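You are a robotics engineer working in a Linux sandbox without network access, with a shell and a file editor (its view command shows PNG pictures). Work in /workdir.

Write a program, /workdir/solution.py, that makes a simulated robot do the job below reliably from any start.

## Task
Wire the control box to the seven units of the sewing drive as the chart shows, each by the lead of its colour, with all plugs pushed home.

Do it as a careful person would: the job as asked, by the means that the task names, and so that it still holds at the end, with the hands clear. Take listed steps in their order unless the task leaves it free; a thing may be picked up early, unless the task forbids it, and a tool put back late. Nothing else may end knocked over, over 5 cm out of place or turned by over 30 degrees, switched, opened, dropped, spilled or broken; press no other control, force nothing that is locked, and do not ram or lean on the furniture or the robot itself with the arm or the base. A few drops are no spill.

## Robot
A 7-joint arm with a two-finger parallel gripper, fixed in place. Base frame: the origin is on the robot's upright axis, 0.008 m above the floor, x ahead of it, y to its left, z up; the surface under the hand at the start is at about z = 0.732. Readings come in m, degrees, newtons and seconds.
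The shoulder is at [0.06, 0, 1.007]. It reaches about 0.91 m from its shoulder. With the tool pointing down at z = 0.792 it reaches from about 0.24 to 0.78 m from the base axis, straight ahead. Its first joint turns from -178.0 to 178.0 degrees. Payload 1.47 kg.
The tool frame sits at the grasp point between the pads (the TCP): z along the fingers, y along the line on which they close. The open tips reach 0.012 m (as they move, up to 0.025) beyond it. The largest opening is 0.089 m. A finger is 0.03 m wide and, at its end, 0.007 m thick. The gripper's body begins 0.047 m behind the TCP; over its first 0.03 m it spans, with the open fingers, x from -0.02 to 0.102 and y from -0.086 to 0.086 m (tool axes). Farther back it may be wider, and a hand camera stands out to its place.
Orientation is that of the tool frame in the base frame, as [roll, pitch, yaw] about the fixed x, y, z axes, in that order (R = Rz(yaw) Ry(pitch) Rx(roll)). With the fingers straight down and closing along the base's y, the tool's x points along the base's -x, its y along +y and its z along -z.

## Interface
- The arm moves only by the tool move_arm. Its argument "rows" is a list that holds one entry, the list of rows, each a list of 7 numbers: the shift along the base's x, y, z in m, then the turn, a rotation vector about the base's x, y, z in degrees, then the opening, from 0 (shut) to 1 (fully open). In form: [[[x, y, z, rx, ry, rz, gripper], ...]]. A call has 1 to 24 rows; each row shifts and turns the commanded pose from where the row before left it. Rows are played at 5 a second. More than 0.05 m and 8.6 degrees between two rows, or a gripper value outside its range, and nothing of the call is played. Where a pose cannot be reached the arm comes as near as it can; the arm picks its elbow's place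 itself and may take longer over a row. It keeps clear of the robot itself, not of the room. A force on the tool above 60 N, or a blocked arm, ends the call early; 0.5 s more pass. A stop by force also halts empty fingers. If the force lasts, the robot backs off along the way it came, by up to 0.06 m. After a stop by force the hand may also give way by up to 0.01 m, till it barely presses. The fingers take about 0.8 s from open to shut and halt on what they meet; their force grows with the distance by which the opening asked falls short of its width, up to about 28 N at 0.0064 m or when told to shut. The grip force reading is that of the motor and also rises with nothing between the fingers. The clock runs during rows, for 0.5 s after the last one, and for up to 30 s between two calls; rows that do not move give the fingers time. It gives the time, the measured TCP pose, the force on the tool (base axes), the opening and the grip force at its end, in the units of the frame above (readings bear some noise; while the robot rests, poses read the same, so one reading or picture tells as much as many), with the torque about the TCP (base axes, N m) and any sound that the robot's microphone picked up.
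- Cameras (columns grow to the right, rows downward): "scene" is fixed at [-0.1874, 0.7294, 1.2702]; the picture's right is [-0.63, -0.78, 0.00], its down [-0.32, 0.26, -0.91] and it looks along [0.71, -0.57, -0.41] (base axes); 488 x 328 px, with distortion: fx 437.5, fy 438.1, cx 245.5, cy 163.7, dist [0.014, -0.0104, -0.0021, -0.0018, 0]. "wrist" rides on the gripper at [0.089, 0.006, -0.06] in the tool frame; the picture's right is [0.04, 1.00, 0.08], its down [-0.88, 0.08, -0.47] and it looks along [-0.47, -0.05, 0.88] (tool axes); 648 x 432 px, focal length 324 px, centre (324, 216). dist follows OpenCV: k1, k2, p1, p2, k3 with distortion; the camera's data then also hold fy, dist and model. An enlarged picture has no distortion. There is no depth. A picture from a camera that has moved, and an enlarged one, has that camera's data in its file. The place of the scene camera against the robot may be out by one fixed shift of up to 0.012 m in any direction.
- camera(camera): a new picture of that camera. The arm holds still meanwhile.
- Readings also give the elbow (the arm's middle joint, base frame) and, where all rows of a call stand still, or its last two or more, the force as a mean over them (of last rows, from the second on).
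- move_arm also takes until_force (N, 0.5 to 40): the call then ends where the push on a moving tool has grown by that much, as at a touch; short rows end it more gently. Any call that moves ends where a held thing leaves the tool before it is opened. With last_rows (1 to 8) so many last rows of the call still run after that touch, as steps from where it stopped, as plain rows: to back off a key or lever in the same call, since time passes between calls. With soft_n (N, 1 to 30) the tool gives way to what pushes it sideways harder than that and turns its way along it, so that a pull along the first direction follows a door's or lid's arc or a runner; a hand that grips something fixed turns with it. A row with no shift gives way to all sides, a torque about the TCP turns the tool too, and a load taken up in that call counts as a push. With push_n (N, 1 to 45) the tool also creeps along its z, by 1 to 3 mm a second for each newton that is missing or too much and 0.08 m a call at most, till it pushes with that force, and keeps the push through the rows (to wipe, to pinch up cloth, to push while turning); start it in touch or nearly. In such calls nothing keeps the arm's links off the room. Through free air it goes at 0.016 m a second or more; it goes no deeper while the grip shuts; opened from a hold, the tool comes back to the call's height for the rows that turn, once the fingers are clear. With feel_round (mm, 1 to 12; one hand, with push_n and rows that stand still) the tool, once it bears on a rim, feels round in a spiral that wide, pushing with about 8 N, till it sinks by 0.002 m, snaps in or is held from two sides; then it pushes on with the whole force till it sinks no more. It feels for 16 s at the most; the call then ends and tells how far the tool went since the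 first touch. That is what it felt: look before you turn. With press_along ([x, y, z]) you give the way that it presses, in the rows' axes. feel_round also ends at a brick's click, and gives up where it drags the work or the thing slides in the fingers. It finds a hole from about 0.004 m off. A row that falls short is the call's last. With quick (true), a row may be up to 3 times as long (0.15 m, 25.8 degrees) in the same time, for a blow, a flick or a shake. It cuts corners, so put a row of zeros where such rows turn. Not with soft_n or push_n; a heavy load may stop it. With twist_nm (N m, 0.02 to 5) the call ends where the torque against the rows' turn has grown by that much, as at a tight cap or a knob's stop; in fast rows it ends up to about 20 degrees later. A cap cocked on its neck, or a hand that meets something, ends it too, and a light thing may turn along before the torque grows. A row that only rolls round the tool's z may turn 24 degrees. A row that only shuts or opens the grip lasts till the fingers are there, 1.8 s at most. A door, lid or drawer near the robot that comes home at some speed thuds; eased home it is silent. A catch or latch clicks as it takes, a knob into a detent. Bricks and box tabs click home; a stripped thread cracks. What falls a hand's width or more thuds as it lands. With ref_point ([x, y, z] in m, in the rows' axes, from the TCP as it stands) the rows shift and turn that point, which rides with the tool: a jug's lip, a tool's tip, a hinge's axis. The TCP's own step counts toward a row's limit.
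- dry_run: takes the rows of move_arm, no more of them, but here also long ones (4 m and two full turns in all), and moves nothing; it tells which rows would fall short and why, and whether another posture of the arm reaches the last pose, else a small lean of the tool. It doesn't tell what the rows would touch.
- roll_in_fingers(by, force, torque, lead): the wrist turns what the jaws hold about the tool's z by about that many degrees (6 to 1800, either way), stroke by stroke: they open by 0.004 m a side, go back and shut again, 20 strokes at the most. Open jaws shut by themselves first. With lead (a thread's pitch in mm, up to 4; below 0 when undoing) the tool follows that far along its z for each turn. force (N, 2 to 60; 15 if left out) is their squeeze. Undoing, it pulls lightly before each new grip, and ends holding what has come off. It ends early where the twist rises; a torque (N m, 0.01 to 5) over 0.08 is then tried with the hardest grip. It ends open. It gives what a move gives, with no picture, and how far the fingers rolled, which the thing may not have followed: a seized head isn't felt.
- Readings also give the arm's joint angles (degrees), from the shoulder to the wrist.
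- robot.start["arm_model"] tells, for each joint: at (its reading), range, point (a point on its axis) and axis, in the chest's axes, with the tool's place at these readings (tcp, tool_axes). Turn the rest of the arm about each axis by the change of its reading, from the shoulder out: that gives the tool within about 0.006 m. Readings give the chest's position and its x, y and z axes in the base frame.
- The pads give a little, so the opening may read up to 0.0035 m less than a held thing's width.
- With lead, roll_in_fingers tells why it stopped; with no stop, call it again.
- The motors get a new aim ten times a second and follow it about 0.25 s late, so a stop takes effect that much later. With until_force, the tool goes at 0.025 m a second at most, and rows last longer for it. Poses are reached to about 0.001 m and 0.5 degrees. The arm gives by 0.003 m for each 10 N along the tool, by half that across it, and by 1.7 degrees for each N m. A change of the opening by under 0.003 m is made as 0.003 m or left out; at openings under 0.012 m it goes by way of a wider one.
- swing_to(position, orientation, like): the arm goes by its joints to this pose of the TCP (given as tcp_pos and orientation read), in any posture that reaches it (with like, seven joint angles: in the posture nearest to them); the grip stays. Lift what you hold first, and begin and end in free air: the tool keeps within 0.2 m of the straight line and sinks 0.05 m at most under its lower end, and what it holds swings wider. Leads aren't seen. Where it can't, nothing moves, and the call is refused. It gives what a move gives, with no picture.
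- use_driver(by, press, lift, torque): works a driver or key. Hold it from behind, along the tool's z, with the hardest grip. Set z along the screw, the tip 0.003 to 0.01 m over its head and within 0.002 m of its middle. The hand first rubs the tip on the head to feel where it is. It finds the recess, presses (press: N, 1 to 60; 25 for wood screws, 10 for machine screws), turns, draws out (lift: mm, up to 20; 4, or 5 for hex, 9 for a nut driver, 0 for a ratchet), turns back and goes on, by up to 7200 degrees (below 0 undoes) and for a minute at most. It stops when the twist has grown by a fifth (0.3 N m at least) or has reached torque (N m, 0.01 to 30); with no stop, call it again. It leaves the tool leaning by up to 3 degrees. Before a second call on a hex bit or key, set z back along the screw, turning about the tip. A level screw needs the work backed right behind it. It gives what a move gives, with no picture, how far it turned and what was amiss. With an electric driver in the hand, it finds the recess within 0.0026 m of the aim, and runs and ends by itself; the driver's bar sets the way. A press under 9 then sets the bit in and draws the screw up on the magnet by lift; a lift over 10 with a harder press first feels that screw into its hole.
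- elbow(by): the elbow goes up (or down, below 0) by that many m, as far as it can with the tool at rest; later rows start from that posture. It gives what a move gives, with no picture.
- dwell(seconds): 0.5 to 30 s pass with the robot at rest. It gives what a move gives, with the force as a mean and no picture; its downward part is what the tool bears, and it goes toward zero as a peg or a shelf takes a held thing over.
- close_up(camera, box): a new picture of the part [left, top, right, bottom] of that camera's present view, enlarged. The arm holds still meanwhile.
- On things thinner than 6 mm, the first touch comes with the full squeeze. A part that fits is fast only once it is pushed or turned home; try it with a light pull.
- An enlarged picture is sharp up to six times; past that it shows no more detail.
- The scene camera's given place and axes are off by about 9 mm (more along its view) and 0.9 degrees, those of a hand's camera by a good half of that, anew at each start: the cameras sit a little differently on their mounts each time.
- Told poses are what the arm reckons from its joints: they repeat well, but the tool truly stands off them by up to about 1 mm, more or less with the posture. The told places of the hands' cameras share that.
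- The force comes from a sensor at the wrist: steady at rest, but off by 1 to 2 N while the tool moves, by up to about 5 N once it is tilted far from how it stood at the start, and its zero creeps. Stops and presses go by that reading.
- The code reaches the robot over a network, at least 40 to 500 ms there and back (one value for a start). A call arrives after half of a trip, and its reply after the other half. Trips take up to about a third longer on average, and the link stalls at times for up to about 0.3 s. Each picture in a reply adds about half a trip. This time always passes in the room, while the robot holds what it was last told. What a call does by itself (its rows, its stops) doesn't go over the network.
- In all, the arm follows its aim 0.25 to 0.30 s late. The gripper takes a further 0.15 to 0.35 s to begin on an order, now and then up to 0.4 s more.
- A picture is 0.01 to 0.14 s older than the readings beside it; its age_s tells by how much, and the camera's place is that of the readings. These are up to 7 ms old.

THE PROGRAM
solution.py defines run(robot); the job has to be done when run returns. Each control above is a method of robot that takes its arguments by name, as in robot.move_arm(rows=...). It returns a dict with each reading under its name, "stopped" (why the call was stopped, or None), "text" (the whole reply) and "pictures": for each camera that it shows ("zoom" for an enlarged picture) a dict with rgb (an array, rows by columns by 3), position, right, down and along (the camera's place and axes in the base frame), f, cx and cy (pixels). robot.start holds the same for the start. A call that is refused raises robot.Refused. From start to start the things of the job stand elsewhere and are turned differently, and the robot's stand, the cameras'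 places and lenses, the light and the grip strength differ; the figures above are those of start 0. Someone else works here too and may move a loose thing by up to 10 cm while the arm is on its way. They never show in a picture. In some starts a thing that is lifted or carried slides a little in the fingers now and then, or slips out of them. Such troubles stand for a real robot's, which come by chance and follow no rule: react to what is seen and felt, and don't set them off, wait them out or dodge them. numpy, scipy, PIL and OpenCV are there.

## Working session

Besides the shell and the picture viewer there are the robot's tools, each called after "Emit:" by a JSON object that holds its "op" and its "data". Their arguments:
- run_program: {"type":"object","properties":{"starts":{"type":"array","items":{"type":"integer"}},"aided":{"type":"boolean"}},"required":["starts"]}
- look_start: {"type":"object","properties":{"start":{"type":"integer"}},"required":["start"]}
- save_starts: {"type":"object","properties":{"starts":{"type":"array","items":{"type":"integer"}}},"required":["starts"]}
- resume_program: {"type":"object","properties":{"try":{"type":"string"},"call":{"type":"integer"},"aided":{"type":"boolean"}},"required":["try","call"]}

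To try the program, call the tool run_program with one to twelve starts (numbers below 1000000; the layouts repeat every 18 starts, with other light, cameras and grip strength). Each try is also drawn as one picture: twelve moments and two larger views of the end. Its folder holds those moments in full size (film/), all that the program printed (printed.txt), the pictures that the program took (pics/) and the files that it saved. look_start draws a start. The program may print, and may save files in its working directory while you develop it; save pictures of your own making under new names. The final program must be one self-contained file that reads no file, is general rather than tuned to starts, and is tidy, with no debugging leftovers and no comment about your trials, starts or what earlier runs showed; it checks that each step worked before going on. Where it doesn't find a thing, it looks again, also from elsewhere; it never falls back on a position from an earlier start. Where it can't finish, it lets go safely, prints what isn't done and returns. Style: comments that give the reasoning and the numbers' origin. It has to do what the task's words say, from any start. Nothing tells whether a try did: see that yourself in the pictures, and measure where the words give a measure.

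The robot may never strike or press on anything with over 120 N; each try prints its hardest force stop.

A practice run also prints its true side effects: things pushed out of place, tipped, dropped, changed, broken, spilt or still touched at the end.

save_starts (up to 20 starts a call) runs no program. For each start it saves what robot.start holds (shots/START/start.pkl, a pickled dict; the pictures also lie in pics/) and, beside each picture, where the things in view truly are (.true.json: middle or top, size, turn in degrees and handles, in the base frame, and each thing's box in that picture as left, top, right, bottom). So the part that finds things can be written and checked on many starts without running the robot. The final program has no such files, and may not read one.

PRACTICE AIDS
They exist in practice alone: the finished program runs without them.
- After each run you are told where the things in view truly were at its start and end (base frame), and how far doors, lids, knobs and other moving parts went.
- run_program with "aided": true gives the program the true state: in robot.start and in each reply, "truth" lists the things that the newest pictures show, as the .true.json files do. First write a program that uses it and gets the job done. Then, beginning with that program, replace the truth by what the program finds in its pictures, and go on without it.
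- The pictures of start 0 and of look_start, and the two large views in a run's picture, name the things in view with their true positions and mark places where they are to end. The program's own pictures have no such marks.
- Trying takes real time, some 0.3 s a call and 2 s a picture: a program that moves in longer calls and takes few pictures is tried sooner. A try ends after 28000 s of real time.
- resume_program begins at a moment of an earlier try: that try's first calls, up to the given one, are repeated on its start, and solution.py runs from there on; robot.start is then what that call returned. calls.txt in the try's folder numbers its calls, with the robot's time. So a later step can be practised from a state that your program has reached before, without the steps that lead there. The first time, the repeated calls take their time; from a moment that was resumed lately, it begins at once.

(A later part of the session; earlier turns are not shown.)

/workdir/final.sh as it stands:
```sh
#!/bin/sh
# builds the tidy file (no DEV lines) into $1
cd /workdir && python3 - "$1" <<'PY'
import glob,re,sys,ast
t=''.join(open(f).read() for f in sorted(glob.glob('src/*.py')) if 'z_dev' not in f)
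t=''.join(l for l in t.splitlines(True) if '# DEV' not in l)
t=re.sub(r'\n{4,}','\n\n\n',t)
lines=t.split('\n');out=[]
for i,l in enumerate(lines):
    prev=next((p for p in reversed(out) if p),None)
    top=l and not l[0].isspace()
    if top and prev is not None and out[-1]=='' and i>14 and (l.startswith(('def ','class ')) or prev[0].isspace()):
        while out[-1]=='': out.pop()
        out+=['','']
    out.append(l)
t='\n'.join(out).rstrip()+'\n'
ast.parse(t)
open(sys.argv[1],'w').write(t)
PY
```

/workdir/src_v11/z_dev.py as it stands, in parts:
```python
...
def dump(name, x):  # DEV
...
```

```bash
cd /workdir && cp -r src src_v12 && ./final.sh /tmp/final.py && awk '{n=length($0); if(n>120)a++; if(n>130)b++; if(n>140)c++; if(n>150)d++} END{print NR,a,b,c,d}' /tmp/final.py; grep -v "# DEV" src/b_arm.py; grep -v "# DEV" src/f_grasp.py
```

```text
1941 133 65 24 6

FULL_OPENING = 0.0888


class Caught(Exception):
    """A move through what should be free air met something. Its arguments are the pose at which it began."""


class Arm:
    """Moves the tool to absolute poses and takes pictures with the hand's camera.

    A pose is a place, the bearing of the camera's side of the hand, and a lean (see hand_axes).
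    The wrist's last joint reads about the place's bearing less that side, so keeping the two
    within half a turn of each other keeps the joint in its range.
    """

    def __init__(self, robot):
        self.robot, self.reading = robot, robot.start
        self.aim, self.aim_axes = self.place, self.axes
        self.rests, self.tare = 3, np.zeros(3)
        self.heard, self.popped = "", False   # a plug snaps as it goes home, and pops as it comes out again
        self.opening, self.engaged = FULL_OPENING, False
        self.side = bearing(self.axes[:, 0]) % 360.0 - (360.0 if self.reading["joint angles"][6] > 0 else 0.0)
        self.lean = UPRIGHT
        self.fix = np.zeros(6)
        self.first_view = View(robot.start["pictures"]["wrist"])
        self.told_mount = self.axes.T @ (self.first_view.told_place - self.place), self.axes.T @ self.first_view.told_axes
        model = robot.start["arm_model"]
        _, shoulder, _, elbow, wrist = np.array(model["point"][:5])
        self.shoulder = shoulder + robot.start["chest position"]
        self.span = np.linalg.norm(elbow - shoulder) + np.linalg.norm(wrist - elbow)
        hand = np.array(model["tool_axes"]) @ (model["tcp"] - wrist)
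        self.hand_aside, self.hand_length = np.hypot(*hand[:2]), hand[2]

    @property
    def place(self):
        return np.array(self.reading["tcp_pos"], float)

    @property
    def axes(self):
        return Rotation.from_euler("xyz", self.reading["orientation"], degrees=True).as_matrix()

    @property
    def force(self):
        return np.array(self.reading.get("mean force", self.reading["contact_force"]), float) - self.tare

    @property
    def width(self):
        return self.reading["grip_width"]

    @property
    def mount(self):
        """The camera's place and axes in the tool frame."""
        place, axes = self.told_mount
        return place + axes @ self.fix[:3], axes @ Rotation.from_rotvec(self.fix[3:]).as_matrix()

    def spare_reach(self, place, axes):
        """How far the arm is from fully stretched at this pose. The wrist's crank can point at the shoulder."""
        x, y, z = axes.T @ (place - self.shoulder)
        return self.span - np.hypot(np.hypot(x, y) - self.hand_aside, z - self.hand_length)

    def within_reach(self, place, axes, spare=0.005):
        """The place, drawn toward the base as far as need be."""
        while self.spare_reach(place, axes) < spare:
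            place = place - heading(bearing(place)) * 0.005
        return place

    def play(self, rows, **options):
        grip = min(1.0, self.opening / FULL_OPENING)
        self.reading = self.robot.move_arm(rows=[[[*map(float, row), grip] for row in rows]], **options)
        self.heard += str(self.reading.get("heard") or "")
        self.popped |= "pop" in self.heard
        return self.reading

    def move(self, place, side=None, lean=None, opening=None, step=0.04, **options):
        """Go there in a straight line. Returns whether it got there without being stopped."""
        place = np.array(place, float)
        side = self.side if side is None else bearing(place) + wrap(side - bearing(place))
        lean = self.lean if lean is None else np.array(lean, float)
        self.opening = self.opening if opening is None else opening
        swing = abs(side - self.side) + np.linalg.norm(lean - self.lean)
        count = int(max(1, np.ceil(np.linalg.norm(place - self.aim) / step), np.ceil(swing / 7.0)))
        poses = np.linspace([*self.aim, self.side, *self.lean], [*place, side, *lean], count + 1)[1:]
        before, force, free = (self.aim, self.side, self.lean), self.force, not (options or self.engaged)
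        for first in range(0, count, 22):
            part = poses[first:first + 22]
            start, rows = np.array([*self.aim, self.side, *self.lean]), []
            for pose in part:
                swing = Rotation.from_matrix(hand_axes(pose[3], pose[4:]) @ self.aim_axes.T).as_rotvec(degrees=True)
                swing *= 8.5 / max(8.5, np.linalg.norm(swing))   # the most that a row may turn
                rows.append([*(pose[:3] - self.aim), *swing])
                self.aim, self.aim_axes, self.side, self.lean = pose[:3], turn(swing, 1.0) @ self.aim_axes, pose[3], pose[4:]
            self.play(rows + [[0] * 6], **options)
            short = self.reading["stopped"] or any("out of reach" in key for key in self.reading)
            if short:
                self.note_stop(start, part[-1])
            # Tilting the hand changes the force reading by 5 N at most.
            if free and (min(np.linalg.norm(self.force - force), np.linalg.norm(self.force)) > 6 or "force" in str(short)):
                raise Caught(*before)
            if short:
                return False
        if np.linalg.norm(self.force) < 2.0 and not self.engaged:
            # At rest in free air the tool stands at its aim but for a scatter of half a millimetre.
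            self.rests = min(self.rests + 1, 5) if np.linalg.norm(self.place - self.aim) < 0.003 else 1
            self.aim = self.aim + (self.place - self.aim) / self.rests
            error = Rotation.from_matrix(self.axes @ self.aim_axes.T).as_rotvec()
            self.aim_axes = Rotation.from_rotvec(error / self.rests).as_matrix() @ self.aim_axes
        return True

    def note_stop(self, start, end):
        """After a stop the robot's aim lies on the line of the rows, as far along as the tool got."""
        line = end - start
        share = np.clip((self.place - start[:3]) @ line[:3] / max(line[:3] @ line[:3], 1e-9), 0.0, 1.0)
        pose = start + share * line
        self.aim, self.side, self.lean, self.rests = pose[:3], pose[3], pose[4:], 0
        if np.abs(line[3:]).max() > 0.5 or np.linalg.norm(self.aim - self.place) > 0.005:
            self.note_pose()

    def note_pose(self):
        """Take the tool's pose as the aim, after a move that the robot has cut short or steered by itself."""
        self.aim, self.aim_axes, self.rests = self.place, self.axes, 0
        self.side += wrap(bearing((self.axes @ hand_axes(0, self.lean).T)[:, 0]) - self.side)
        self.lean = Rotation.from_matrix(turn(UP, -self.side) @ self.axes @ hand_axes(0)).as_rotvec(degrees=True)

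    def shift(self, by, **options):
        return self.move(self.aim + by, **options)

    def grip(self, opening):
        self.opening = opening
        self.play([[0] * 6] * 2)

    def zero_force(self):
        self.tare = self.tare + self.force

    def ease(self):
        """Give way till the hand bears on nothing. Arm and grip yield about 0.4 mm for each newton."""
        for _ in range(4):
            if np.linalg.norm(self.force) < 2.0:
                break
            self.play([[*(self.force * 0.00033), 0, 0, 0], [0] * 6])
        self.aim, self.rests = self.place, 0

    def relax(self):
        """Bring the elbow back over the shoulder. It wanders sideways in long moves, toward the joints' limits."""
        joints, round_base = self.reading["joint angles"], bearing(self.aim)
        if abs(joints[2]) > 30 or abs(joints[4]) > 60:
            try:
                self.reading = self.robot.swing_to(
                    position=self.aim.tolist(), orientation=Rotation.from_matrix(self.aim_axes).as_euler("xyz", degrees=True).tolist(),
                    like=[round_base, 0, 0, joints[3], 0, 60, round_base - self.side])
            except self.robot.Refused:
                self.reading = self.robot.elbow(by=0.2)
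            self.play([[0] * 6])

    def travel(self, place, side=None, lean=None, opening=None):
        """A long move through free air, with nothing in the hand."""
        for _ in range(2):
            arrived = self.move(place, side, lean, opening)
            self.relax()
            self.zero_force()
            if arrived:
                break
        return arrived

    def aim_camera(self, target, distance, twist, pitch=None):
        """Look at a point from that distance, with the wrist turned by `twist` from the arm's own plane.

        With a pitch, the hand leans in that plane till the camera looks that far forward of straight down.
        A sideways lean would swing the elbow out, where the told poses are several times less exact.
        """
        offset, axes = self.mount
        sight = axes @ unit((0, -0.1, 1))   # a little over the picture's middle, away from the fingers
        level = hand_axes(twist) @ sight
        tilt = 0.0 if pitch is None else pitch - np.degrees(np.arctan2(level[0], -level[2]))
        place, lean = target, heading(-90 - twist) * tilt
        for _ in range(4):
            side = bearing(place) + twist
            place = target - hand_axes(side, lean) @ (offset + sight * distance)
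        return self.travel(place, side, lean)

    def look(self, target=None, zoom=1.0):
        """A picture, whole or enlarged about a point."""
        if target is None:
            return View(self.robot.camera(camera="wrist")["pictures"]["wrist"], self.fix)
        offset, axes = self.mount
        local = (self.axes @ axes).T @ (target - self.place - self.axes @ offset)
        whole = self.first_view
        size = np.round(whole.size / zoom / (3, 2)) * (3, 2)
        corner = np.clip(np.round(whole.centre + whole.f * local[:2] / local[2] - size / 2), 0, whole.size - size)
        box = [int(x) for x in (*corner, *(corner + size))]
        return View(self.robot.close_up(camera="wrist", box=box)["pictures"]["zoom"], self.fix)



TIP = 0.0249      # how far the finger tips reach beyond the TCP at narrow openings
CORNER = np.array([0.015, 0.0, TIP])   # their corner on the camera's side
LEAST_PITCH = 7   # while plugging in, the camera is over the housing: this lifts it clear of the lamp's neck
CORD = 0.0045     # a cord's thickness
SLACK = 0.42      # how far apart a lead's ends may be taken: its cord is about 0.47 long


def hand_outline(opening):
    """Points on the outside of the fingers, their knuckles and the gripper's body up to the wrist, in the tool frame."""
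    half = opening / 2
    # Half the size along x and y, and the height over the tips.
    profile = np.array([(0.015, half + 0.007, 0), (0.015, half + 0.014, 0.012), (0.015, half + 0.014, 0.048), (0.008, 0.046, 0.06),
                        (0.008, 0.06, 0.067), (0.008, 0.06, 0.072), (0.028, 0.042, 0.072), (0.028, 0.042, 0.15), (0.05, 0.05, 0.2), (0.05, 0.05, 0.3)])
    x, y, height = np.concatenate([np.linspace(a, b, 8) for a, b in zip(profile, profile[1:])]).T
    return np.concatenate([np.stack([i * x, j * y, TIP - height], 1) for i in (-1, -0.33, 0.33, 1) for j in (-1, -0.33, 0.33, 1)])


class Grasp:
    """The hand with its fingers down on the bench, on either side of a point on the axis of a plug or a cord."""

    def __init__(self, bench, point, side, width, pitch=0.0, roll=0.0):
        self.bench, self.point, self.side, self.width, self.pitch, self.roll = bench, point, side, width, pitch, roll
        self.lean = leaning(pitch, roll)
        self.axes = hand_axes(side, self.lean)
        self.way_in = turn(heading(side), roll) @ -UP
        self.opening, self.closing = width + 0.007, 0.0
        self.place = self.place_at(self.opening)

    def place_at(self, opening):
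        """Where the TCP is when the lowest corner of the fingers, open that far, meets the bench."""
        rise = 0.015 * abs(self.axes[2, 0]) + (opening / 2 + 0.007) * abs(self.axes[2, 1])
        tips = self.point + self.way_in * (self.bench.origin[2] + rise - self.point[2]) / self.way_in[2]
        return tips - TIP * self.axes[:, 2]

    def possible(self, arm):
        """Whether the arm gets there, with the hand clear of the housings (0.081 high) and of the lamp and the chart behind them."""
        if abs(wrap(self.side - bearing(self.place))) > 168:
            return False
        if min(arm.spare_reach(self.place - self.way_in * lift, self.axes) for lift in (0, 0.04)) < 0.005:
            return False
        left, out, up = self.bench.locate(self.place + hand_outline(self.opening) @ self.axes.T).T
        # A plug in its socket stands out 0.045 with its sleeve.
        if any(np.any((np.abs(left - plugged) < 0.007) & (out < 0.048) & (up < 0.052)) for plugged in self.bench.plugged):
            return False
        return out[up < 0.083].min() > 0.002 and out[up < 0.2].min() > -0.05 and out.min() > -0.15

    def clutter(self, layout, colour):
        """The square millimetres of leads that the fingers would come down on, or sweep up as they close. Plugs count fourfold."""
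        slope = np.radians(max(self.pitch, 1.0))
        heel = -0.015 * np.cos(slope)
        along = np.arange(heel - 0.002 - 0.005 * np.tan(slope), heel + min(0.032, 0.007 / np.tan(slope)), 0.001)
        aside = np.arange(0.0, self.opening / 2 + 0.0085, 0.001)
        aside = np.concatenate([aside, -aside[1:]])
        cells = layout.cells(self.point + along[:, None, None] * heading(self.side) + aside[:, None] * heading(self.side + 90))
        own = (layout.maps[colour][cells] > 0.5) & (np.abs(aside) > self.width / 2 + 0.004)
        other = sum(layer[cells] for name, layer in layout.maps.items() if name != colour) > 0.5
        bodies = sum(layer[cells] for name, layer in layout.bodies.items() if name != colour) > 0
        return int(np.sum(own + np.maximum(other, 4 * bodies) * (np.abs(aside) > self.width / 2)))


def body_grasp(bench, plug, point, side, pitch, roll):
    """A grasp on a plug's body. Told to shut, fingers that slip off would ride over it and wedge it hard against the bench."""
    grasp = Grasp(bench, point, side, plug.width, pitch, roll)
    grasp.closing = min(plug.width, plug.laid_flat().width) - 0.0025
    return grasp


def plug_grasp(bench, plug, pitch, roll=0.0):
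    """The grip for plugging in: the fingers end 5.5 mm behind the plug's shoulder, so that they stay off the face."""
    return body_grasp(bench, plug, plug.shoulder - plug.ahead * (0.0055 + 0.015 * np.cos(np.radians(pitch))), plug.pointing, pitch, roll)


def pitch_for(arm, bench, socket):
    """The least pitch of a grip on the bench with which the arm reaches the socket. None if there is none."""
    plug = Plug(socket.colour, socket.kind, bench.size).at(bench.at(0, 0.2, 0.006), 0.0)
    for pitch in range(LEAST_PITCH, 38, 3):
        grasp = plug_grasp(bench, plug, pitch)
        if Hold.from_bench(plug, grasp, grasp.place).seat(arm, bench, socket, 0.016):
            return pitch
    return None


def attitudes(pitches, most_roll):
    """Pairs of pitch and roll, the most upright first. Roll costs more, as it leaves a shallower grip."""
    return sorted(((pitch, roll) for pitch in pitches for roll in range(-most_roll, most_roll + 1, 4)), key=lambda a: abs(a[0]) + 2 * abs(a[1]))
```

```bash
cd /workdir && for f in src/[a-h]*.py; do awk -v f=${f#src/} 'length($0)>132 && !/# DEV/ {print f":"NR":"$0}' $f; done
```

```text
b_arm.py:150:                    position=self.aim.tolist(), orientation=Rotation.from_matrix(self.aim_axes).as_euler("xyz", degrees=True).tolist(),
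c_marks.py:70:    bars = [i for i in range(1, count) if 70 < stats[i, 2] < 170 and 6 < stats[i, 3] < 26 and stats[i, 4] > 0.6 * stats[i, 2] * stats[i, 3]]
d_survey.py:87:        for distance, twist, pitch in ((0.36, 160, 45), (0.24, 160, 48), (0.3, 145, 40), (0.27, 165, 52), (0.38, 140, 50), (0.32, 165, 38)):
d_survey.py:97:                    self.landmarks = np.vstack([view.on_plane(view.marks[row], self.bench.at(0, 0, up)) for row, up in zip(rows, (0.043, 0.067, 0.081))])
d_survey.py:108:            view = self.shoot(top + heading(bearing(top) + self.way * twist) * abs(twist) * 4e-4, distance, self.way * twist, None, 1.05)
d_survey.py:134:                parts.append((view.correct(x[:6]).pixel(seen) - marks) / view.f * np.linalg.norm(seen - view.place, axis=1)[:, None])
d_survey.py:142:            return np.concatenate([np.vstack(parts).ravel() / 2e-4, line / 3e-4, x[:6] / 0.01, (points - self.landmarks).ravel() / 0.03])
d_survey.py:155:        return view.areas[index] * (np.linalg.norm(place - view.place) / view.f) ** 2 * (ray @ view.axes[:, 2]) ** 3 / abs(ray @ self.bench.inward)
d_survey.py:208:        grid = place - np.arange(-0.032, 0.032, 0.0005)[None, :, None] * self.bench.left + np.arange(0.034, 0.009, -0.0005)[:, None, None] * UP
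d_survey.py:259:            for name, place in ((f"port {port + 1}", self.landmarks[port]), (f"the unit for port {port + 1}", self.landmarks[other])):
e_leads.py:6:PINS = {"flat": (0.0126, 0.0114, 0.0072, 0.0103, 0.003), "jack": (0.0131, 0.0033, 0.0033, 0.002, 0.002), "barrel": (0.0087, 0.0052, 0.0052, 0.0031, 0.0031)}
e_leads.py:41:        samples = np.concatenate([view.sample(face, np.dstack([t.real, t.imag]))[view.shows(face, 2)] for view, t in zip(views, tints)])
e_leads.py:82:        self.hidden = cv2.dilate(cv2.morphologyEx((scaled.max(2) < 0.36).astype(np.float32), cv2.MORPH_OPEN, disc(0.004 * self.scale)), disc(2))
e_leads.py:86:        small, weight = (cv2.resize(image, None, fx=500 / self.scale, fy=500 / self.scale, interpolation=cv2.INTER_AREA) for image in (light * bare, bare))
e_leads.py:110:        outline += [(-1, 0, -back, y * half, 0, y) for back, half in ((0.003, 0.0034), (0.007, 0.0028), (0.012, 0.0023)) for y in (-1, 1)]
e_leads.py:117:                                         + (y + way * gap * normal_y)[..., None] * across[:, None], image) for way, image in ((-1, within), (1, own)))
e_leads.py:151:                    plug = self.fit(plug, np.arange(0, 360, 10), np.linspace(-0.009, 0.009, 7), np.linspace(-0.002, 0.002, 5), 0.0016)
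e_leads.py:154:                        plug = self.fit(plug, np.concatenate([6 * steps, 180 + 6 * steps]), np.linspace(-0.007, 0.007, 15), 0.001 * steps, 0.001)
e_leads.py:172:        self.grid = bench.at(np.arange(-self.HALF, self.HALF, 0.001)[None], np.arange(0.0, bench.depth + 0.01, 0.001)[:, None], 0.003)
e_leads.py:178:        detail = view.shows(self.grid, 3) * (view.sample(self.grid, scene.hidden) < 0.5) / np.linalg.norm(self.grid - view.place, axis=2)
e_leads.py:238:        own, other = (cv2.GaussianBlur(layer.astype(np.float32), (0, 0), 1.2) for layer in (self.maps[plug.colour], self.taken(plug.colour)))
e_leads.py:257:        return [(best[k], bearing(best[max(k - 2, 0)] - best[k + 2]), own[self.cells(best[k])] > 0.4) for k in range(1, len(best) - 2)]
f_grasp.py:15:                        (0.008, 0.06, 0.067), (0.008, 0.06, 0.072), (0.028, 0.042, 0.072), (0.028, 0.042, 0.15), (0.05, 0.05, 0.2), (0.05, 0.05, 0.3)])
f_grasp.py:38:        """Whether the arm gets there, with the hand clear of the housings (0.081 high) and of the lamp and the chart behind them."""
f_grasp.py:72:    return body_grasp(bench, plug, plug.shoulder - plug.ahead * (0.0055 + 0.015 * np.cos(np.radians(pitch))), plug.pointing, pitch, roll)
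f_grasp.py:87:    return sorted(((pitch, roll) for pitch in pitches for roll in range(-most_roll, most_roll + 1, 4)), key=lambda a: abs(a[0]) + 2 * abs(a[1]))
f_hold.py:35:        # Past 30 degrees a finger would meet a plug in the next port, past 38 a knuckle one in the next unit, past 44 the camera the housing.
f_hold.py:83:            one, other = (cv2.remap(picture, (strokes.mean(2) + way * normals).astype(np.float32), None, cv2.INTER_LINEAR) for way in (-1, 1))
f_hold.py:85:            # The lower rim of an end face that is seen edge on would count the upper one twice. Small tilts are likelier than large.
f_hold.py:93:            poses = pose + np.stack(np.meshgrid(*(np.arange(-n, n + 1) * step for step, n in zip(steps, counts))), -1).reshape(-1, 5)
g_hand.py:18:        """Lower the fingers round a thing to `aim` over the bench. They close if they get lower than `leeway`; returns whether they did."""
g_hand.py:63:        """For a flat plug that stands on a corner: if the hand can't roll that far at the socket, take it anew with a lean. Returns the grasp."""
g_hand.py:67:            leant = plug_grasp(self.bench, plug.at(plug.middle + UP * 0.002, plug.pointing), grasp.pitch, np.clip(-hold.roll, -24, 24))
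g_hand.py:315:        """Put the plug that has just been gripped into the socket, by way of a station if need be. Returns whether it snapped home."""
h_job.py:39:        home = Plug(socket.colour, socket.kind, self.bench.size).at(socket.place - self.bench.inward * 0.014 * self.bench.size, self.bench.facing)
h_job.py:47:            fits = [scene.fit(home, (-2, 0, 2), np.arange(-0.012, 0.0031, 0.0005), np.linspace(-0.002, 0.002, 9), overlaid=True) for scene in scenes]
h_job.py:52:            # The white cord across its front makes it seem to stand out, so each time that it is pushed home anew it is trusted further.
h_job.py:76:                if plug.score > 0.55 and not self.is_mistaken(plug) and all(np.linalg.norm(plug.middle - p.middle) > 0.02 for p in kept):
h_job.py:136:               and min(np.linalg.norm(ends - s.place, axis=1) + np.linalg.norm(ends - s.mate.place, axis=1)) > SLACK * self.bench.size]
h_job.py:169:                cost = nearest + 0.1 * self.bench.locate(plug.middle)[1] - 0.1 * socket.mate.filled + 0.1 * socket.waits + 0.01 * socket.misses
h_job.py:173:                    cost += (pitch_for(self.arm, self.bench, socket.mate) is None) - (pitch_for(self.arm, self.bench, socket) is None)
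h_job.py:200:        merit -= self.past_edge(plug.colour, middles, pointings) + 0.5 * np.maximum(0, self.snares(socket)[self.layout.cells(spine)].max(1) + 0.02)
h_job.py:230:                options.append((clutter + 2500 * abs(along) + 3 * abs(grasp.roll) + 250 * self.failures_at(grasp.point, 0.005), clutter, grasp))
h_job.py:240:        merit = self.spot_merit(plug, socket, plug.middle + shifts, plug.pointing + turn_by) - 0.06 * np.hypot(ahead, aside) - 0.1 * np.maximum(0, -ahead)
h_job.py:243:        merit -= np.abs(wrap(grasp.side - bearing(grasp.place)) + turn_by + bearing(grasp.place) - bearing(grasp.place + shifts)) > 165
h_job.py:267:        merit = self.spot_merit(plug, socket, chains[:, -1], pointings) - 0.05 * lengths - 0.3 * (np.linalg.norm(chains[:, -1] - plug.middle, axis=1) < 0.03)
h_job.py:269:        line = np.array([plug.middle + plug.ahead * along for along in np.arange(0.025, -0.021, -0.005)] + [point for point, _, _ in trail[:index]])
h_job.py:290:            grasps = (Grasp(self.bench, point, way + back, CORD + 0.003, 0, roll) for _, roll in attitudes((0,), 12) for back in (0, 180))
h_job.py:302:        pulls = [(*self.best_pull(plug, socket, trail, index), cost, grasp) for cost, index, grasp in self.cord_grasps(trail, socket)[:8]]
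h_job.py:313:        """Fetch up a plug that hangs over the edge from its other end's socket. Returns where to look for it, or None if it doesn't hang.
h_job.py:315:        The cord is raised into a steep gable, which draws the plug on to the bench. Laid over to one side, it is too bowed to push it off again.
h_job.py:366:                first, last = Grasp(self.bench, sleeve, side, 0.009, 0, -24 * sign), Grasp(self.bench, sleeve, side, 0.006, 0, 53 * sign)
h_job.py:367:                if first.possible(self.arm) and last.possible(self.arm) and first.clutter(self.layout, plug.colour) < 60 + 20 * socket.misses:
```

```bash
cd /workdir && diff -rq src src_v12; cat > wrap.py <<'EOF'
import tokenize,io,glob,ast,sys
LIM=130
def once(text):
    lines=text.split('\n');toks=list(tokenize.generate_tokens(io.StringIO(text).readline))
    stack=[];cands={}
    for prev,t in zip([None]+toks,toks):
        r,c=t.start
        if stack and prev and prev.end[0]==r and len(lines[r-1])>LIM and '# DEV' not in lines[r-1] and t.type not in(tokenize.COMMENT,tokenize.NL):
            pri={'for':0,'if':0.5,'or':1.2,'and':1.3}.get(t.string) if t.type==tokenize.NAME else None
            if pri is None and prev.string==',' and not stack[-1][2]: pri=1
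            if pri is None and t.string in '+-' and t.type==tokenize.OP and lines[r-1][c+1]==' ': pri=2
            ind=stack[-1][1]+1
            if pri is not None and c<=LIM+1 and ind+len(lines[r-1])-c<=LIM and ind<64 and len(stack)<=2:
                cands.setdefault(r,[]).append((len(stack)*2+pri-c*0.001,c,ind))
        if t.string=='for' and stack: stack[-1][2]=True
        if t.type==tokenize.OP and t.string in '([{': stack.append([r,c,t.string=='[' and prev.end==t.start and prev.string not in '(['])
        if t.type==tokenize.OP and t.string in ')]}': stack.pop()
    for r in sorted(cands,reverse=True):
        _,c,ind=min(cands[r]);l=lines[r-1]
        lines[r-1:r]=[l[:c].rstrip(),' '*ind+l[c:]]
        print('\n'.join(lines[r-1:r+1]))
    return '\n'.join(lines)
for f in sorted(glob.glob('src/[a-h]*.py')):
    t=open(f).read();n=once(t)
    assert ast.dump(ast.parse(t))==ast.dump(ast.parse(n))
    if len(sys.argv)>1: open(f,'w').write(n)
EOF
python3 wrap.py go > /tmp/wrapped.txt; wc -l /tmp/wrapped.txt; awk 'NR%2==0' /tmp/wrapped.txt | sed 's/^ *//' | cut -c1-60 | paste - - ; for f in src/[a-h]*.py; do awk -v f=${f#src/} 'length($0)>130 && !/# DEV/ {print f":"NR":"$0}' $f; done
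```

```text
94 /tmp/wrapped.txt
if 70 < stats[i, 2] < 170 and 6 < stats[i, 3] < 26 and stats	(f"the unit for port {port + 1}", self.landmarks[other])):
0.0005)[None, :, None] * self.bench.left + np.arange(0.034, 	(points - self.landmarks).ravel() / 0.03])
- marks) / view.f * np.linalg.norm(seen - view.place, axis=1	None, 1.05)
for row, up in zip(rows, (0.043, 0.067, 0.081))])	(0.32, 165, 38)):
for k in range(1, len(best) - 2)]	for layer in (self.maps[plug.colour], self.taken(plug.colour
3) * 0.001	3) * (view.sample(self.grid, scene.hidden) < 0.5) / np.linal
0.003)	0.001 * steps, 0.001)
0.0016)	self.vivid).mean(1)
for way, image in ((-1, within), (1, own)))	for y in (-1, 1)]
for image in (light * bare, bare))	disc(0.004 * self.scale)), disc(2))
for view, t in zip(views, tints)])	"barrel": (0.0087, 0.0052, 0.0052, 0.0031, 0.0031)}
key=lambda a: abs(a[0]) + 2 * abs(a[1]))	pitch, roll)
(0.05, 0.05, 0.2), (0.05, 0.05, 0.3)])	(0.008, 0.046, 0.06),
-1).reshape(-1, 5)	for way in (-1, 1))
0.0) if pitch else Hold.by_corner(plug, 0.005, 0, 22, 33 * s	pitch_for(arm, self.bench, socket) or 37))   # so the grippe
np.clip(-hold.roll, -24, 24))	-24 * sign), Grasp(self.bench, sleeve, side, 0.006, 0, 53 * 
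for cost, index, grasp in self.cord_grasps(trail, socket)[:8	for back in (0, 180))
if socket.mate.filled else 0.2) * np.maximum(0, -shifts @ he	+ [point for point, _, _ in trail[:index]])
pointings) - 0.05 * lengths - 0.3 * (np.linalg.norm(chains[:	- bearing(grasp.place + shifts)) > 165
plug.pointing + turn_by) - 0.06 * np.hypot(ahead, aside) - 0	clutter, grasp))
pointings) + 0.5 * np.maximum(0, self.snares(socket)[self.la	socket.mate) is None) - (pitch_for(self.arm, self.bench, soc
+ np.linalg.norm(ends - s.mate.place, axis=1)) > SLACK * sel	0.035) - 0.02 * np.abs(left) - 0.05 * np.abs(out - 0.14) - (
for scene in scenes]	self.bench.size).at(socket.place - self.bench.inward * 0.014
self.bench.at(0, 0, 0.006))	
b_arm.py:150:                    position=self.aim.tolist(), orientation=Rotation.from_matrix(self.aim_axes).as_euler("xyz", degrees=True).tolist(),
d_survey.py:160:        return view.areas[index] * (np.linalg.norm(place - view.place) / view.f) ** 2 * (ray @ view.axes[:, 2]) ** 3 / abs(ray @ self.bench.inward)
f_grasp.py:40:        """Whether the arm gets there, with the hand clear of the housings (0.081 high) and of the lamp and the chart behind them."""
f_grasp.py:52:        """The square millimetres of leads that the fingers would come down on, or sweep up as they close. Plugs count fourfold."""
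f_hold.py:11:        """After a grasp that has left the TCP at this place and the fingers this far open. They push the plug into their middle."""
f_hold.py:35:        # Past 30 degrees a finger would meet a plug in the next port, past 38 a knuckle one in the next unit, past 44 the camera the housing.
f_hold.py:86:            # The lower rim of an end face that is seen edge on would count the upper one twice. Small tilts are likelier than large.
g_hand.py:18:        """Lower the fingers round a thing to `aim` over the bench. They close if they get lower than `leeway`; returns whether they did."""
g_hand.py:63:        """For a flat plug that stands on a corner: if the hand can't roll that far at the socket, take it anew with a lean. Returns the grasp."""
g_hand.py:276:        """For a plug that slides in the fingers: close them behind its body and push on that. Returns whether it stood the push."""
g_hand.py:317:        """Put the plug that has just been gripped into the socket, by way of a station if need be. Returns whether it snapped home."""
h_job.py:55:            # The white cord across its front makes it seem to stand out, so each time that it is pushed home anew it is trusted further.
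h_job.py:79:                if plug.score > 0.55 and not self.is_mistaken(plug) and all(np.linalg.norm(plug.middle - p.middle) > 0.02 for p in kept):
h_job.py:174:                cost = nearest + 0.1 * self.bench.locate(plug.middle)[1] - 0.1 * socket.mate.filled + 0.1 * socket.waits + 0.01 * socket.misses
h_job.py:189:        Its stiff cord runs on straight for about 0.08 and sweeps other leads before it. One with neither end plugged in would fall.
h_job.py:328:        """Fetch up a plug that hangs over the edge from its other end's socket. Returns where to look for it, or None if it doesn't hang.
h_job.py:330:        The cord is raised into a steep gable, which draws the plug on to the bench. Laid over to one side, it is too bowed to push it off again.
h_job.py:383:                if first.possible(self.arm) and last.possible(self.arm) and first.clutter(self.layout, plug.colour) < 60 + 20 * socket.misses:
```

```bash
cd /workdir && cp src_v12/*.py src/ && for f in src/[a-h]*.py; do awk -v f=${f#src/} 'length($0)>130 && length($0)<=132 && !/# DEV/ {print f":"NR":"$0}' $f; done; sed -n '66,72p' src/c_marks.py; sed -n '84,110p;128,156p;205,210p;255,263p' src/d_survey.py
```

```text
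e_leads.py:122:            scores -= self.view.sample(middles[:, None] + np.linspace(-0.01, 0.01, 5)[:, None] * ahead[:, None], self.vivid).mean(1)
e_leads.py:207:        return cv2.distanceTransform(1 - cv2.morphologyEx(self.taken(but), cv2.MORPH_OPEN, np.ones((2, 2))), cv2.DIST_L2, 3) * 0.001
f_grasp.py:14:    profile = np.array([(0.015, half + 0.007, 0), (0.015, half + 0.014, 0.012), (0.015, half + 0.014, 0.048), (0.008, 0.046, 0.06),
f_grasp.py:50:        """The square millimetres of leads that the fingers would come down on, or sweep up as they close. Plugs count fourfold."""
f_hold.py:11:        """After a grasp that has left the TCP at this place and the fingers this far open. They push the plug into their middle."""
g_hand.py:156:        lean = leaning(max(22, pitch_for(arm, self.bench, socket) or 37))   # so the gripper's body and the camera pass the housing
g_hand.py:274:        """For a plug that slides in the fingers: close them behind its body and push on that. Returns whether it stood the push."""
g_hand.py:331:        hold = Hold.by_corner(plug, 0.0055, 0.008, pitch, 0.0) if pitch else Hold.by_corner(plug, 0.005, 0, 22, 33 * socket.outward)
h_job.py:29:                seen_at = scene.view.on_plane(scene.view.pixel(other.place - self.bench.inward * 0.016), self.bench.at(0, 0, 0.006))
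h_job.py:112:        merit = np.minimum(self.layout.room(), 0.035) - 0.02 * np.abs(left) - 0.05 * np.abs(out - 0.14) - (np.abs(out - 0.18) > 0.1)
h_job.py:183:        Its stiff cord runs on straight for about 0.08 and sweeps other leads before it. One with neither end plugged in would fall.
h_job.py:277:        merit -= (0.05 if socket.mate.filled else 0.2) * np.maximum(0, -shifts @ heading(trail[min(index + 10, len(trail) - 1)][1]))
    sheet = view.sample(grid) * view.shows(grid)[..., None]
    paper = np.percentile(sheet[150:330, 200:450], 70, axis=(0, 1))
    hue, saturation, value = np.moveaxis(cv2.cvtColor((sheet / paper).astype(np.float32), cv2.COLOR_RGB2HSV), -1, 0)
    count, labels, stats, middles = cv2.connectedComponentsWithStats(((saturation > 0.4) & (value > 0.22)).astype(np.uint8))
    bars = [i for i in range(1, count) if 70 < stats[i, 2] < 170 and 6 < stats[i, 3] < 26 and stats[i, 4] > 0.6 * stats[i, 2] * stats[i, 3]]
    bars = sorted((i for i in bars if abs(middles[i, 0] - np.median(middles[bars, 0])) < 15), key=lambda i: middles[i, 1])
    if len(bars) != len(HUES):

    def face_box(self, way, wanted):
        """Pictures that show the sockets and both rows of digits. Far and near ones together give the scale."""
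        for distance, twist, pitch in ((0.36, 160, 45), (0.24, 160, 48), (0.3, 145, 40), (0.27, 165, 52), (0.38, 140, 50), (0.32, 165, 38)):
            middle = self.bench.at(0, 0, 0.06)
            view = self.shoot(middle, distance, way * twist, pitch, distance / 0.22)
            rows = rows_of_seven(view, view.marks, middle[2])
            rows.sort(key=lambda row: -self.bench.locate(view.on_plane(view.marks[row], middle))[:, 1].mean())
            log("box rows", len(rows))  # DEV
            if len(rows) == 3:
                view.pairs = np.arange(21), np.concatenate(rows)
                if self.landmarks is None:
                    # First guess: the three rows at their usual heights over the bench.
                    self.landmarks = np.vstack([view.on_plane(view.marks[row], self.bench.at(0, 0, up)) for row, up in zip(rows, (0.043, 0.067, 0.081))])
                    self.bench = Bench(self.landmarks[:7])
                wanted -= 1
                if wanted == 0:
                    return
        raise Trouble("the control box's ports were not made out")

    def circle_box(self):
        """Look at the box's top with the hand turned all ways: the mount's error turns with it, the box does not."""
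        top, wanted = self.landmarks[17], 3
        for twist, distance in ((70, 0.28), (0, 0.17), (-70, 0.28), (-45, 0.3), (0, 0.24), (45, 0.3)):
            view = self.shoot(top + heading(bearing(top) + self.way * twist) * abs(twist) * 4e-4, distance, self.way * twist, None, 1.05)
            rows = rows_of_seven(view, view.marks, top[2])
            misses = [np.linalg.norm(view.on_plane(view.marks[row], top).mean(0) - top) for row in rows]
    def adjust(self, top=None):
        """Fit the mount's error and the landmarks to all pictures, and to the bench's height once that is felt."""
        def misfit(x):
            points, parts = x[6:].reshape(-1, 3), []
            for view in self.shots:
                seen, marks = points[view.pairs[0]], view.marks[view.pairs[1]]
                parts.append((view.correct(x[:6]).pixel(seen) - marks) / view.f * np.linalg.norm(seen - view.place, axis=1)[:, None])
            # All sockets stand in one level line, to about half a millimetre.
            sockets = self.bench.locate(np.vstack([points[:7], points[21:]]))
            _, out, up = (sockets - sockets.mean(0)).T
            line = np.concatenate([up, out - np.polyval(np.polyfit(sockets[:, 0], out, 1), sockets[:, 0])])
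            if top is not None:
                line = np.append(line, 4 * (points[:7, 2].mean() - top - self.bench.socket_height))
            # Errors in units of the arm's own scatter, 0.2 mm, and weak ties to the values so far.
            return np.concatenate([np.vstack(parts).ravel() / 2e-4, line / 3e-4, x[:6] / 0.01, (points - self.landmarks).ravel() / 0.03])

        fit = least_squares(misfit, np.concatenate([self.arm.fix, self.landmarks.ravel()]), x_scale=1e-3, ftol=1e-5)
        fit = least_squares(misfit, fit.x, loss="soft_l1", x_scale=1e-3, ftol=1e-5)
        self.arm.fix, self.landmarks = fit.x[:6], fit.x[6:].reshape(-1, 3)
        log("adjust", [len(v.pairs[0]) for v in self.shots], self.arm.fix * 1e3, float(np.sqrt(np.mean(fit.fun ** 2))))  # DEV
        for view in self.shots + self.charts:
            view.correct(self.arm.fix)
        self.bench = Bench(self.landmarks[:7], self.landmarks[21:])

    def face_area(self, view, index, place):
        """The true area of a mark on a front face."""
        ray = view.ray(view.marks[index])
        return view.areas[index] * (np.linalg.norm(place - view.place) / view.f) ** 2 * (ray @ view.axes[:, 2]) ** 3 / abs(ray @ self.bench.inward)


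    def label(self, place):
        """The print over a socket, square on, at half a millimetre a pixel. None if no picture has all of it."""
        grid = place - np.arange(-0.032, 0.032, 0.0005)[None, :, None] * self.bench.left + np.arange(0.034, 0.009, -0.0005)[:, None, None] * UP
        return next((darkness(view.sample(grid), 5) for _, view, _ in self.sightings(place) if view.shows(grid).all()), None)

        for port, (colour, other) in enumerate(self.wiring):
            # The three kinds of hole measure about 14, 29 and 115 square millimetres.
            area = np.nanmean([self.hole_area(self.landmarks[k]) for k in (port, other)])
            kind = "jack" if area < 21e-6 else "barrel" if area < 58e-6 else "flat"
            for name, place in ((f"port {port + 1}", self.landmarks[port]), (f"the unit for port {port + 1}", self.landmarks[other])):
                sockets.append(Socket(name, place, colour, kind, np.sign((place - self.arm.shoulder) @ self.bench.left)))
            sockets[-1].mate, sockets[-2].mate = sockets[-2:]
        return sockets
```

```bash
cd /workdir && sed -n '1,165p' src/e_leads.py; sed -n '33,37p;78,96p' src/f_hold.py
```

```text
# The plugs as close pictures measure them. The body: length, width and height.
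BODIES = {"flat": (0.0255, 0.0142, 0.0115), "jack": (0.028, 0.0114, 0.0114), "barrel": (0.028, 0.0114, 0.0114)}
# The pin: length, width and height, then the width and height of its tip, to which it tapers over the length NOSE.
PINS = {"flat": (0.0126, 0.0114, 0.0072, 0.0103, 0.003), "jack": (0.0131, 0.0033, 0.0033, 0.002, 0.002), "barrel": (0.0087, 0.0052, 0.0052, 0.0031, 0.0031)}
NOSE = 0.0021
LEAD = 0.54   # a lead's length from shoulder to shoulder
HALF_TRAIL = 40   # so many steps of 5 mm lead from a plug to near the middle of its cord


class Plug:
    """A plug that lies loose: the middle of its body, and the bearing that its pin points to.

    A twist in the cord can hold a flat plug rolled on to a corner or on to its narrow side.
    """

    def __init__(self, colour, kind, size, roll=0):
        self.colour, self.kind, self.size, self.roll = colour, kind, size, roll
        self.length, self.width, self.height = size * np.abs(turn((1, 0, 0), roll)) @ BODIES[kind]
        self.pin = size * PINS[kind][0]

    def at(self, middle, pointing, score=0.0):
        plug = Plug(self.colour, self.kind, self.size, self.roll)
        plug.middle, plug.pointing, plug.score = middle, pointing, score
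        plug.ahead, plug.across = heading(pointing), heading(pointing + 90)
        plug.shoulder = middle + plug.ahead * 0.014 * self.size
        return plug

    def laid_flat(self):
        return Plug(self.colour, self.kind, self.size).at(self.middle, self.pointing, self.score)


class Palette:
    """What the colours look like in this room."""

    def __init__(self, bench, views):
        self.hues, self.grey = dict(HUES), 0.0
        tints = [self.tint(view, bench)[0] for view in views]
        face = bench.at(np.linspace(-0.1, 0.1, 30)[None], 0, np.array([[0.015], [0.025]]))
        samples = np.concatenate([view.sample(face, np.dstack([t.real, t.imag]))[view.shows(face, 2)] for view, t in zip(views, tints)])
        self.grey = complex(*np.median(samples, 0))
        vivid = np.concatenate([t[(np.abs(t) > 0.55) & self.tint(view, bench)[2]] for view, t in zip(views, tints)])
        hues = np.degrees(np.angle(vivid))
        for _ in range(4):
            nearest = self.nearest(hues)
            for k, (name, hue) in enumerate(self.hues.items()):
                if np.sum(nearest == k) > 50:
                    self.hues[name] = hue + float(np.median(wrap(hues[nearest == k] - hue)))

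    def nearest(self, hues):
        table = np.abs(wrap(np.arange(360.0)[:, None] - list(self.hues.values()))).argmin(1)
        return table[np.round(hues).astype(int) % 360]

    @staticmethod
    def tint(view, bench):
        """Saturation and hue as one complex number, the picture divided by the bench's colour, and where the bench is."""
        pixels = np.stack(np.meshgrid(*(np.arange(n) + 0.5 for n in view.size)), -1)
        left, out, _ = np.moveaxis(bench.locate(view.on_plane(pixels, bench.origin)), -1, 0)
        rgb = cv2.GaussianBlur(view.rgb.astype(np.float32), (0, 0), 0.7) + 1.0
        top = (out > 0) & (out < bench.depth) & (np.abs(left) < 0.6) & (view.ray(pixels)[..., 2] < 0)
        usual = np.percentile(rgb[top].max(1), 70) if top.any() else 255.0
        top &= rgb.max(2) > 0.4 * usual   # the fingers are black
        scaled = rgb / (np.median(rgb[top], 0) if top.any() else usual)
        hue, saturation, value = np.moveaxis(cv2.cvtColor(scaled.astype(np.float32), cv2.COLOR_RGB2HSV), -1, 0)
        return (saturation * np.clip(value / 0.15 - 1.6, 0, 1) * np.exp(1j * np.radians(hue))).astype(np.complex64), scaled, top


class Scene:
    """A picture of the bench, sorted into one map for each lead's colour."""

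    def __init__(self, view, bench, palette):
        self.view, self.bench = view, bench
        self.scale = view.f / np.linalg.norm(view.on_plane(view.size / 2, bench.origin) - view.place)   # pixels a metre
        tint, scaled, self.top = palette.tint(view, bench)
        # Gloss, metal and the grey housings all lie between the bench's colour and grey.
        paler = np.clip((tint * np.conj(palette.grey)).real / max(abs(palette.grey) ** 2, 1e-6), 0, 1) * palette.grey
        vivid = np.clip((np.abs(tint - paler) - 0.13) / 0.22, 0, 1).astype(np.float32)
        nearest = palette.nearest(np.degrees(np.angle(tint)))
        self.maps = {name: vivid * (nearest == k) for k, name in enumerate(palette.hues)}
        self.vivid = vivid
        self.hidden = cv2.dilate(cv2.morphologyEx((scaled.max(2) < 0.36).astype(np.float32), cv2.MORPH_OPEN, disc(0.004 * self.scale)), disc(2))
        # White stands out best in blue. It is judged against the bench close by, which has glare and shadows.
        light = np.log(scaled[..., 2]).astype(np.float32)
        bare = cv2.erode((self.top & (vivid < 0.2)).astype(np.float32), disc(2))
        small, weight = (cv2.resize(image, None, fx=500 / self.scale, fy=500 / self.scale, interpolation=cv2.INTER_AREA) for image in (light * bare, bare))
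        round_about = cv2.GaussianBlur(small, (0, 0), 8) / (cv2.GaussianBlur(weight, (0, 0), 8) + 1e-4)
        ground = cv2.medianBlur(np.clip((small + (1 - weight) * round_about) * 100 + 150, 0, 255).astype(np.uint8), 21)
        ground = cv2.resize(cv2.GaussianBlur(ground.astype(np.float32), (0, 0), 2), tuple(view.size)) / 100 - 1.5
        self.maps["white"] = np.clip((light - ground) / 0.2, -0.6, 2.0) * (1 - vivid) * (1 - self.hidden)

    def fit(self, plug, turns, alongs, asides, gap=0.0008, overlaid=False):
        """The plug, turned and shifted by those of the given amounts that lay its outline best on the edges of its colour.

        With `overlaid`, other leads within the outline are taken to lie over it.
        """
        colour, kind, middle, length, width, height = plug.colour, plug.kind, plug.middle, plug.length, plug.width, plug.height
        pointings, along, aside = (a.ravel() for a in np.meshgrid(plug.pointing + np.array(turns), alongs, asides, indexing="ij"))
        ahead = heading(pointings)
        across = np.cross(UP, ahead)
        middles = middle + along[:, None] * ahead + aside[:, None] * across
        # Seen aslant, the body covers more of the bench.
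        slant = (middle - self.view.place) / (self.view.place - middle)[2]
        half_length = length / 2 + 0.4 * height * np.abs(ahead @ slant)
        square = kind == "flat" and plug.roll % 90 == 0
        half_width = width / 2 + height / 2 * np.abs(across @ slant) if square else width / 2 * np.hypot(1, across @ slant)
        # Outline points: shares of the half length and width, metres to add to them, the outward normal.
        outline = [(x, y, 0, 0, 0, y) for x in np.linspace(-0.8, 0.8, 6) for y in (-1, 1)]
        outline += [(x, y * 0.75, 0, 0, x, 0) for x in (-1, 1, 1) for y in (-1, 1)]
        outline += [(-1, 0, -back, y * half, 0, y) for back, half in ((0.003, 0.0034), (0.007, 0.0028), (0.012, 0.0023)) for y in (-1, 1)]
        x, y, more_x, more_y, normal_x, normal_y = np.array(outline).T
        x, y = x * half_length[:, None] + more_x, y * half_width[:, None] + more_y
        gap = max(gap, 1.3 / self.scale)
        own = self.maps[colour]
        within = np.maximum(own, self.vivid) if overlaid else own
        inner, outer = (self.view.sample(middles[:, None] + (x + way * gap * normal_x)[..., None] * ahead[:, None]
                                         + (y + way * gap * normal_y)[..., None] * across[:, None], image) for way, image in ((-1, within), (1, own)))
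        steps = 1.25 * (inner - outer) / np.sqrt(0.56 + (inner - outer) ** 2)
        # A cord can match one flank, but not both.
        scores = steps.mean(1) - 0.4 * np.abs(steps[:, 0:12:2].mean(1) - steps[:, 1:12:2].mean(1))
        if colour == "white":
            scores -= self.view.sample(middles[:, None] + np.linspace(-0.01, 0.01, 5)[:, None] * ahead[:, None], self.vivid).mean(1)
        best = scores.argmax()
        return plug.at(middles[best], float(pointings[best]), float(scores[best]))

    def cord_at(self, hole):
        """Whether a cord lies where a plug's shoulder would pinch it. A white one is at least half again as light as the face."""
        aside, up = np.meshgrid(*[np.arange(-0.016, 0.0161, 0.001)] * 2)
        patch = hole - self.bench.inward * CORD / 2 + aside[..., None] * self.bench.left + up[..., None] * UP
        light = self.view.sample(patch).min(2)
        cord = (self.view.sample(patch, self.vivid) > 0.5) | (light > 1.35 * np.median(light))
        return np.sum(cord & (np.hypot(aside, up) < 0.0085)) > 5

    def plugs(self, colour, kind):
        """The plugs of a colour that lie on the bench, the plainest first."""
        # Blurred by 3.5 mm, a body keeps nine tenths of its colour and a cord less than half.
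        blurred = cv2.GaussianBlur(np.minimum(self.maps[colour], 1.0), (0, 0), 0.0035 * self.scale)
        if colour == "white":   # in glare it is no lighter than the bench, only lighter than its own shadow
            blurred = 1.2 * blurred - cv2.GaussianBlur(blurred, (0, 0), 0.005 * self.scale) + 0.42 - self.vivid
        peaks = (blurred == cv2.dilate(blurred, np.ones((int(0.008 * self.scale) | 1,) * 2))) & (blurred > 0.5)
        rows, columns = np.nonzero(peaks)
        places = self.view.on_plane(np.stack([columns, rows], 1) + 0.5, self.bench.at(0, 0, 0.006))
        left, out, _ = self.bench.locate(places).T
        usable = np.flatnonzero((out > 0) & (out < self.bench.depth + 0.012) & (np.abs(left) < 0.62))
        found, tried = [], []
        for k in usable[np.argsort(-blurred[rows, columns][usable])]:
            if len(tried) < 40 and all(np.linalg.norm(places[k] - other) > 0.008 for other in tried):
                tried.append(places[k])
                for roll in (0, 20, 90) if kind == "flat" else (0,):
                    plug = Plug(colour, kind, self.bench.size, roll).at(places[k], 0.0)
                    plug = self.fit(plug, np.arange(0, 360, 10), np.linspace(-0.009, 0.009, 7), np.linspace(-0.002, 0.002, 5), 0.0016)
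                    if plug.score > 0.25:
                        steps = np.linspace(-1, 1, 5)
                        plug = self.fit(plug, np.concatenate([6 * steps, 180 + 6 * steps]), np.linspace(-0.007, 0.007, 15), 0.001 * steps, 0.001)
                        found.append(self.fit(plug, 2 * steps, 0.0007 * steps, 0.0004 * steps))
        kept = []
        for plug in sorted(found, key=lambda plug: -plug.score):
            spine = plug.middle + np.linspace(-0.022, 0.018, 12)[None, :, None] * plug.ahead
            whole = self.view.shows(spine, 0.006 * self.scale).all() and self.view.sample(spine, self.hidden).max() < 0.5
            if whole and all(np.linalg.norm(plug.middle - other.middle) > 0.016 for other in kept):
                kept.append(plug)
        return kept


class Layout:
        if self.plug.kind != "flat":
            return socket.outward * np.arange(0.0, 31.0, 5.0)
        # Past 30 degrees a finger would meet a plug in the next port, past 38 a knuckle one in the next unit, past 44 the camera the housing.
        beside = np.sign(self.roll) * (bench.locate(socket.place)[0] - np.array(bench.plugged))
        most = (30, 38, 44)[np.searchsorted((0.05, 0.12), beside[beside > 0.01].min(initial=1.0))]
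            frames = turn((1, 0, 0), -poses[:, 4:]) @ np.stack([ahead, across + 0 * ahead, np.cross(across, ahead)], 1)
            points = (shoulder + poses[:, :3] @ slides)[:, None, None] + edges @ frames[:, None]
            strokes = view.pixel(points) - 0.5
            normals = (strokes[:, :, 1] - strokes[:, :, 0])[..., ::-1] * (1, -1)
            normals *= 1.5 / np.linalg.norm(normals, axis=-1, keepdims=True)
            one, other = (cv2.remap(picture, (strokes.mean(2) + way * normals).astype(np.float32), None, cv2.INTER_LINEAR) for way in (-1, 1))
            contrast = np.linalg.norm(one - other, axis=-1)
            # The lower rim of an end face that is seen edge on would count the upper one twice. Small tilts are likelier than large.
            facing = np.einsum("pek,pk->pe", view.place - points[:, :, 0], ahead) / np.linalg.norm(view.place - shoulder)
            contrast[(edges[:, :, 2].max(1) < -1e-4) & (facing < 0.09)] = 0.1
            merit = (contrast / (contrast + 0.15)).mean(1) - 0.002 * np.maximum(0, np.abs(poses[:, 3] - self.pitch) - 4)
            span = np.abs(frames[:, 1:] @ across) @ (self.plug.width, self.plug.height)
            return merit - 100 * flat * np.maximum(0, np.abs(span - width) - 0.0004)   # the opening reads to 0.4 mm

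        def best_near(pose, steps, counts):
            poses = pose + np.stack(np.meshgrid(*(np.arange(-n, n + 1) * step for step, n in zip(steps, counts))), -1).reshape(-1, 5)
            return poses[scores(poses).argmax()]

        fits = []
```

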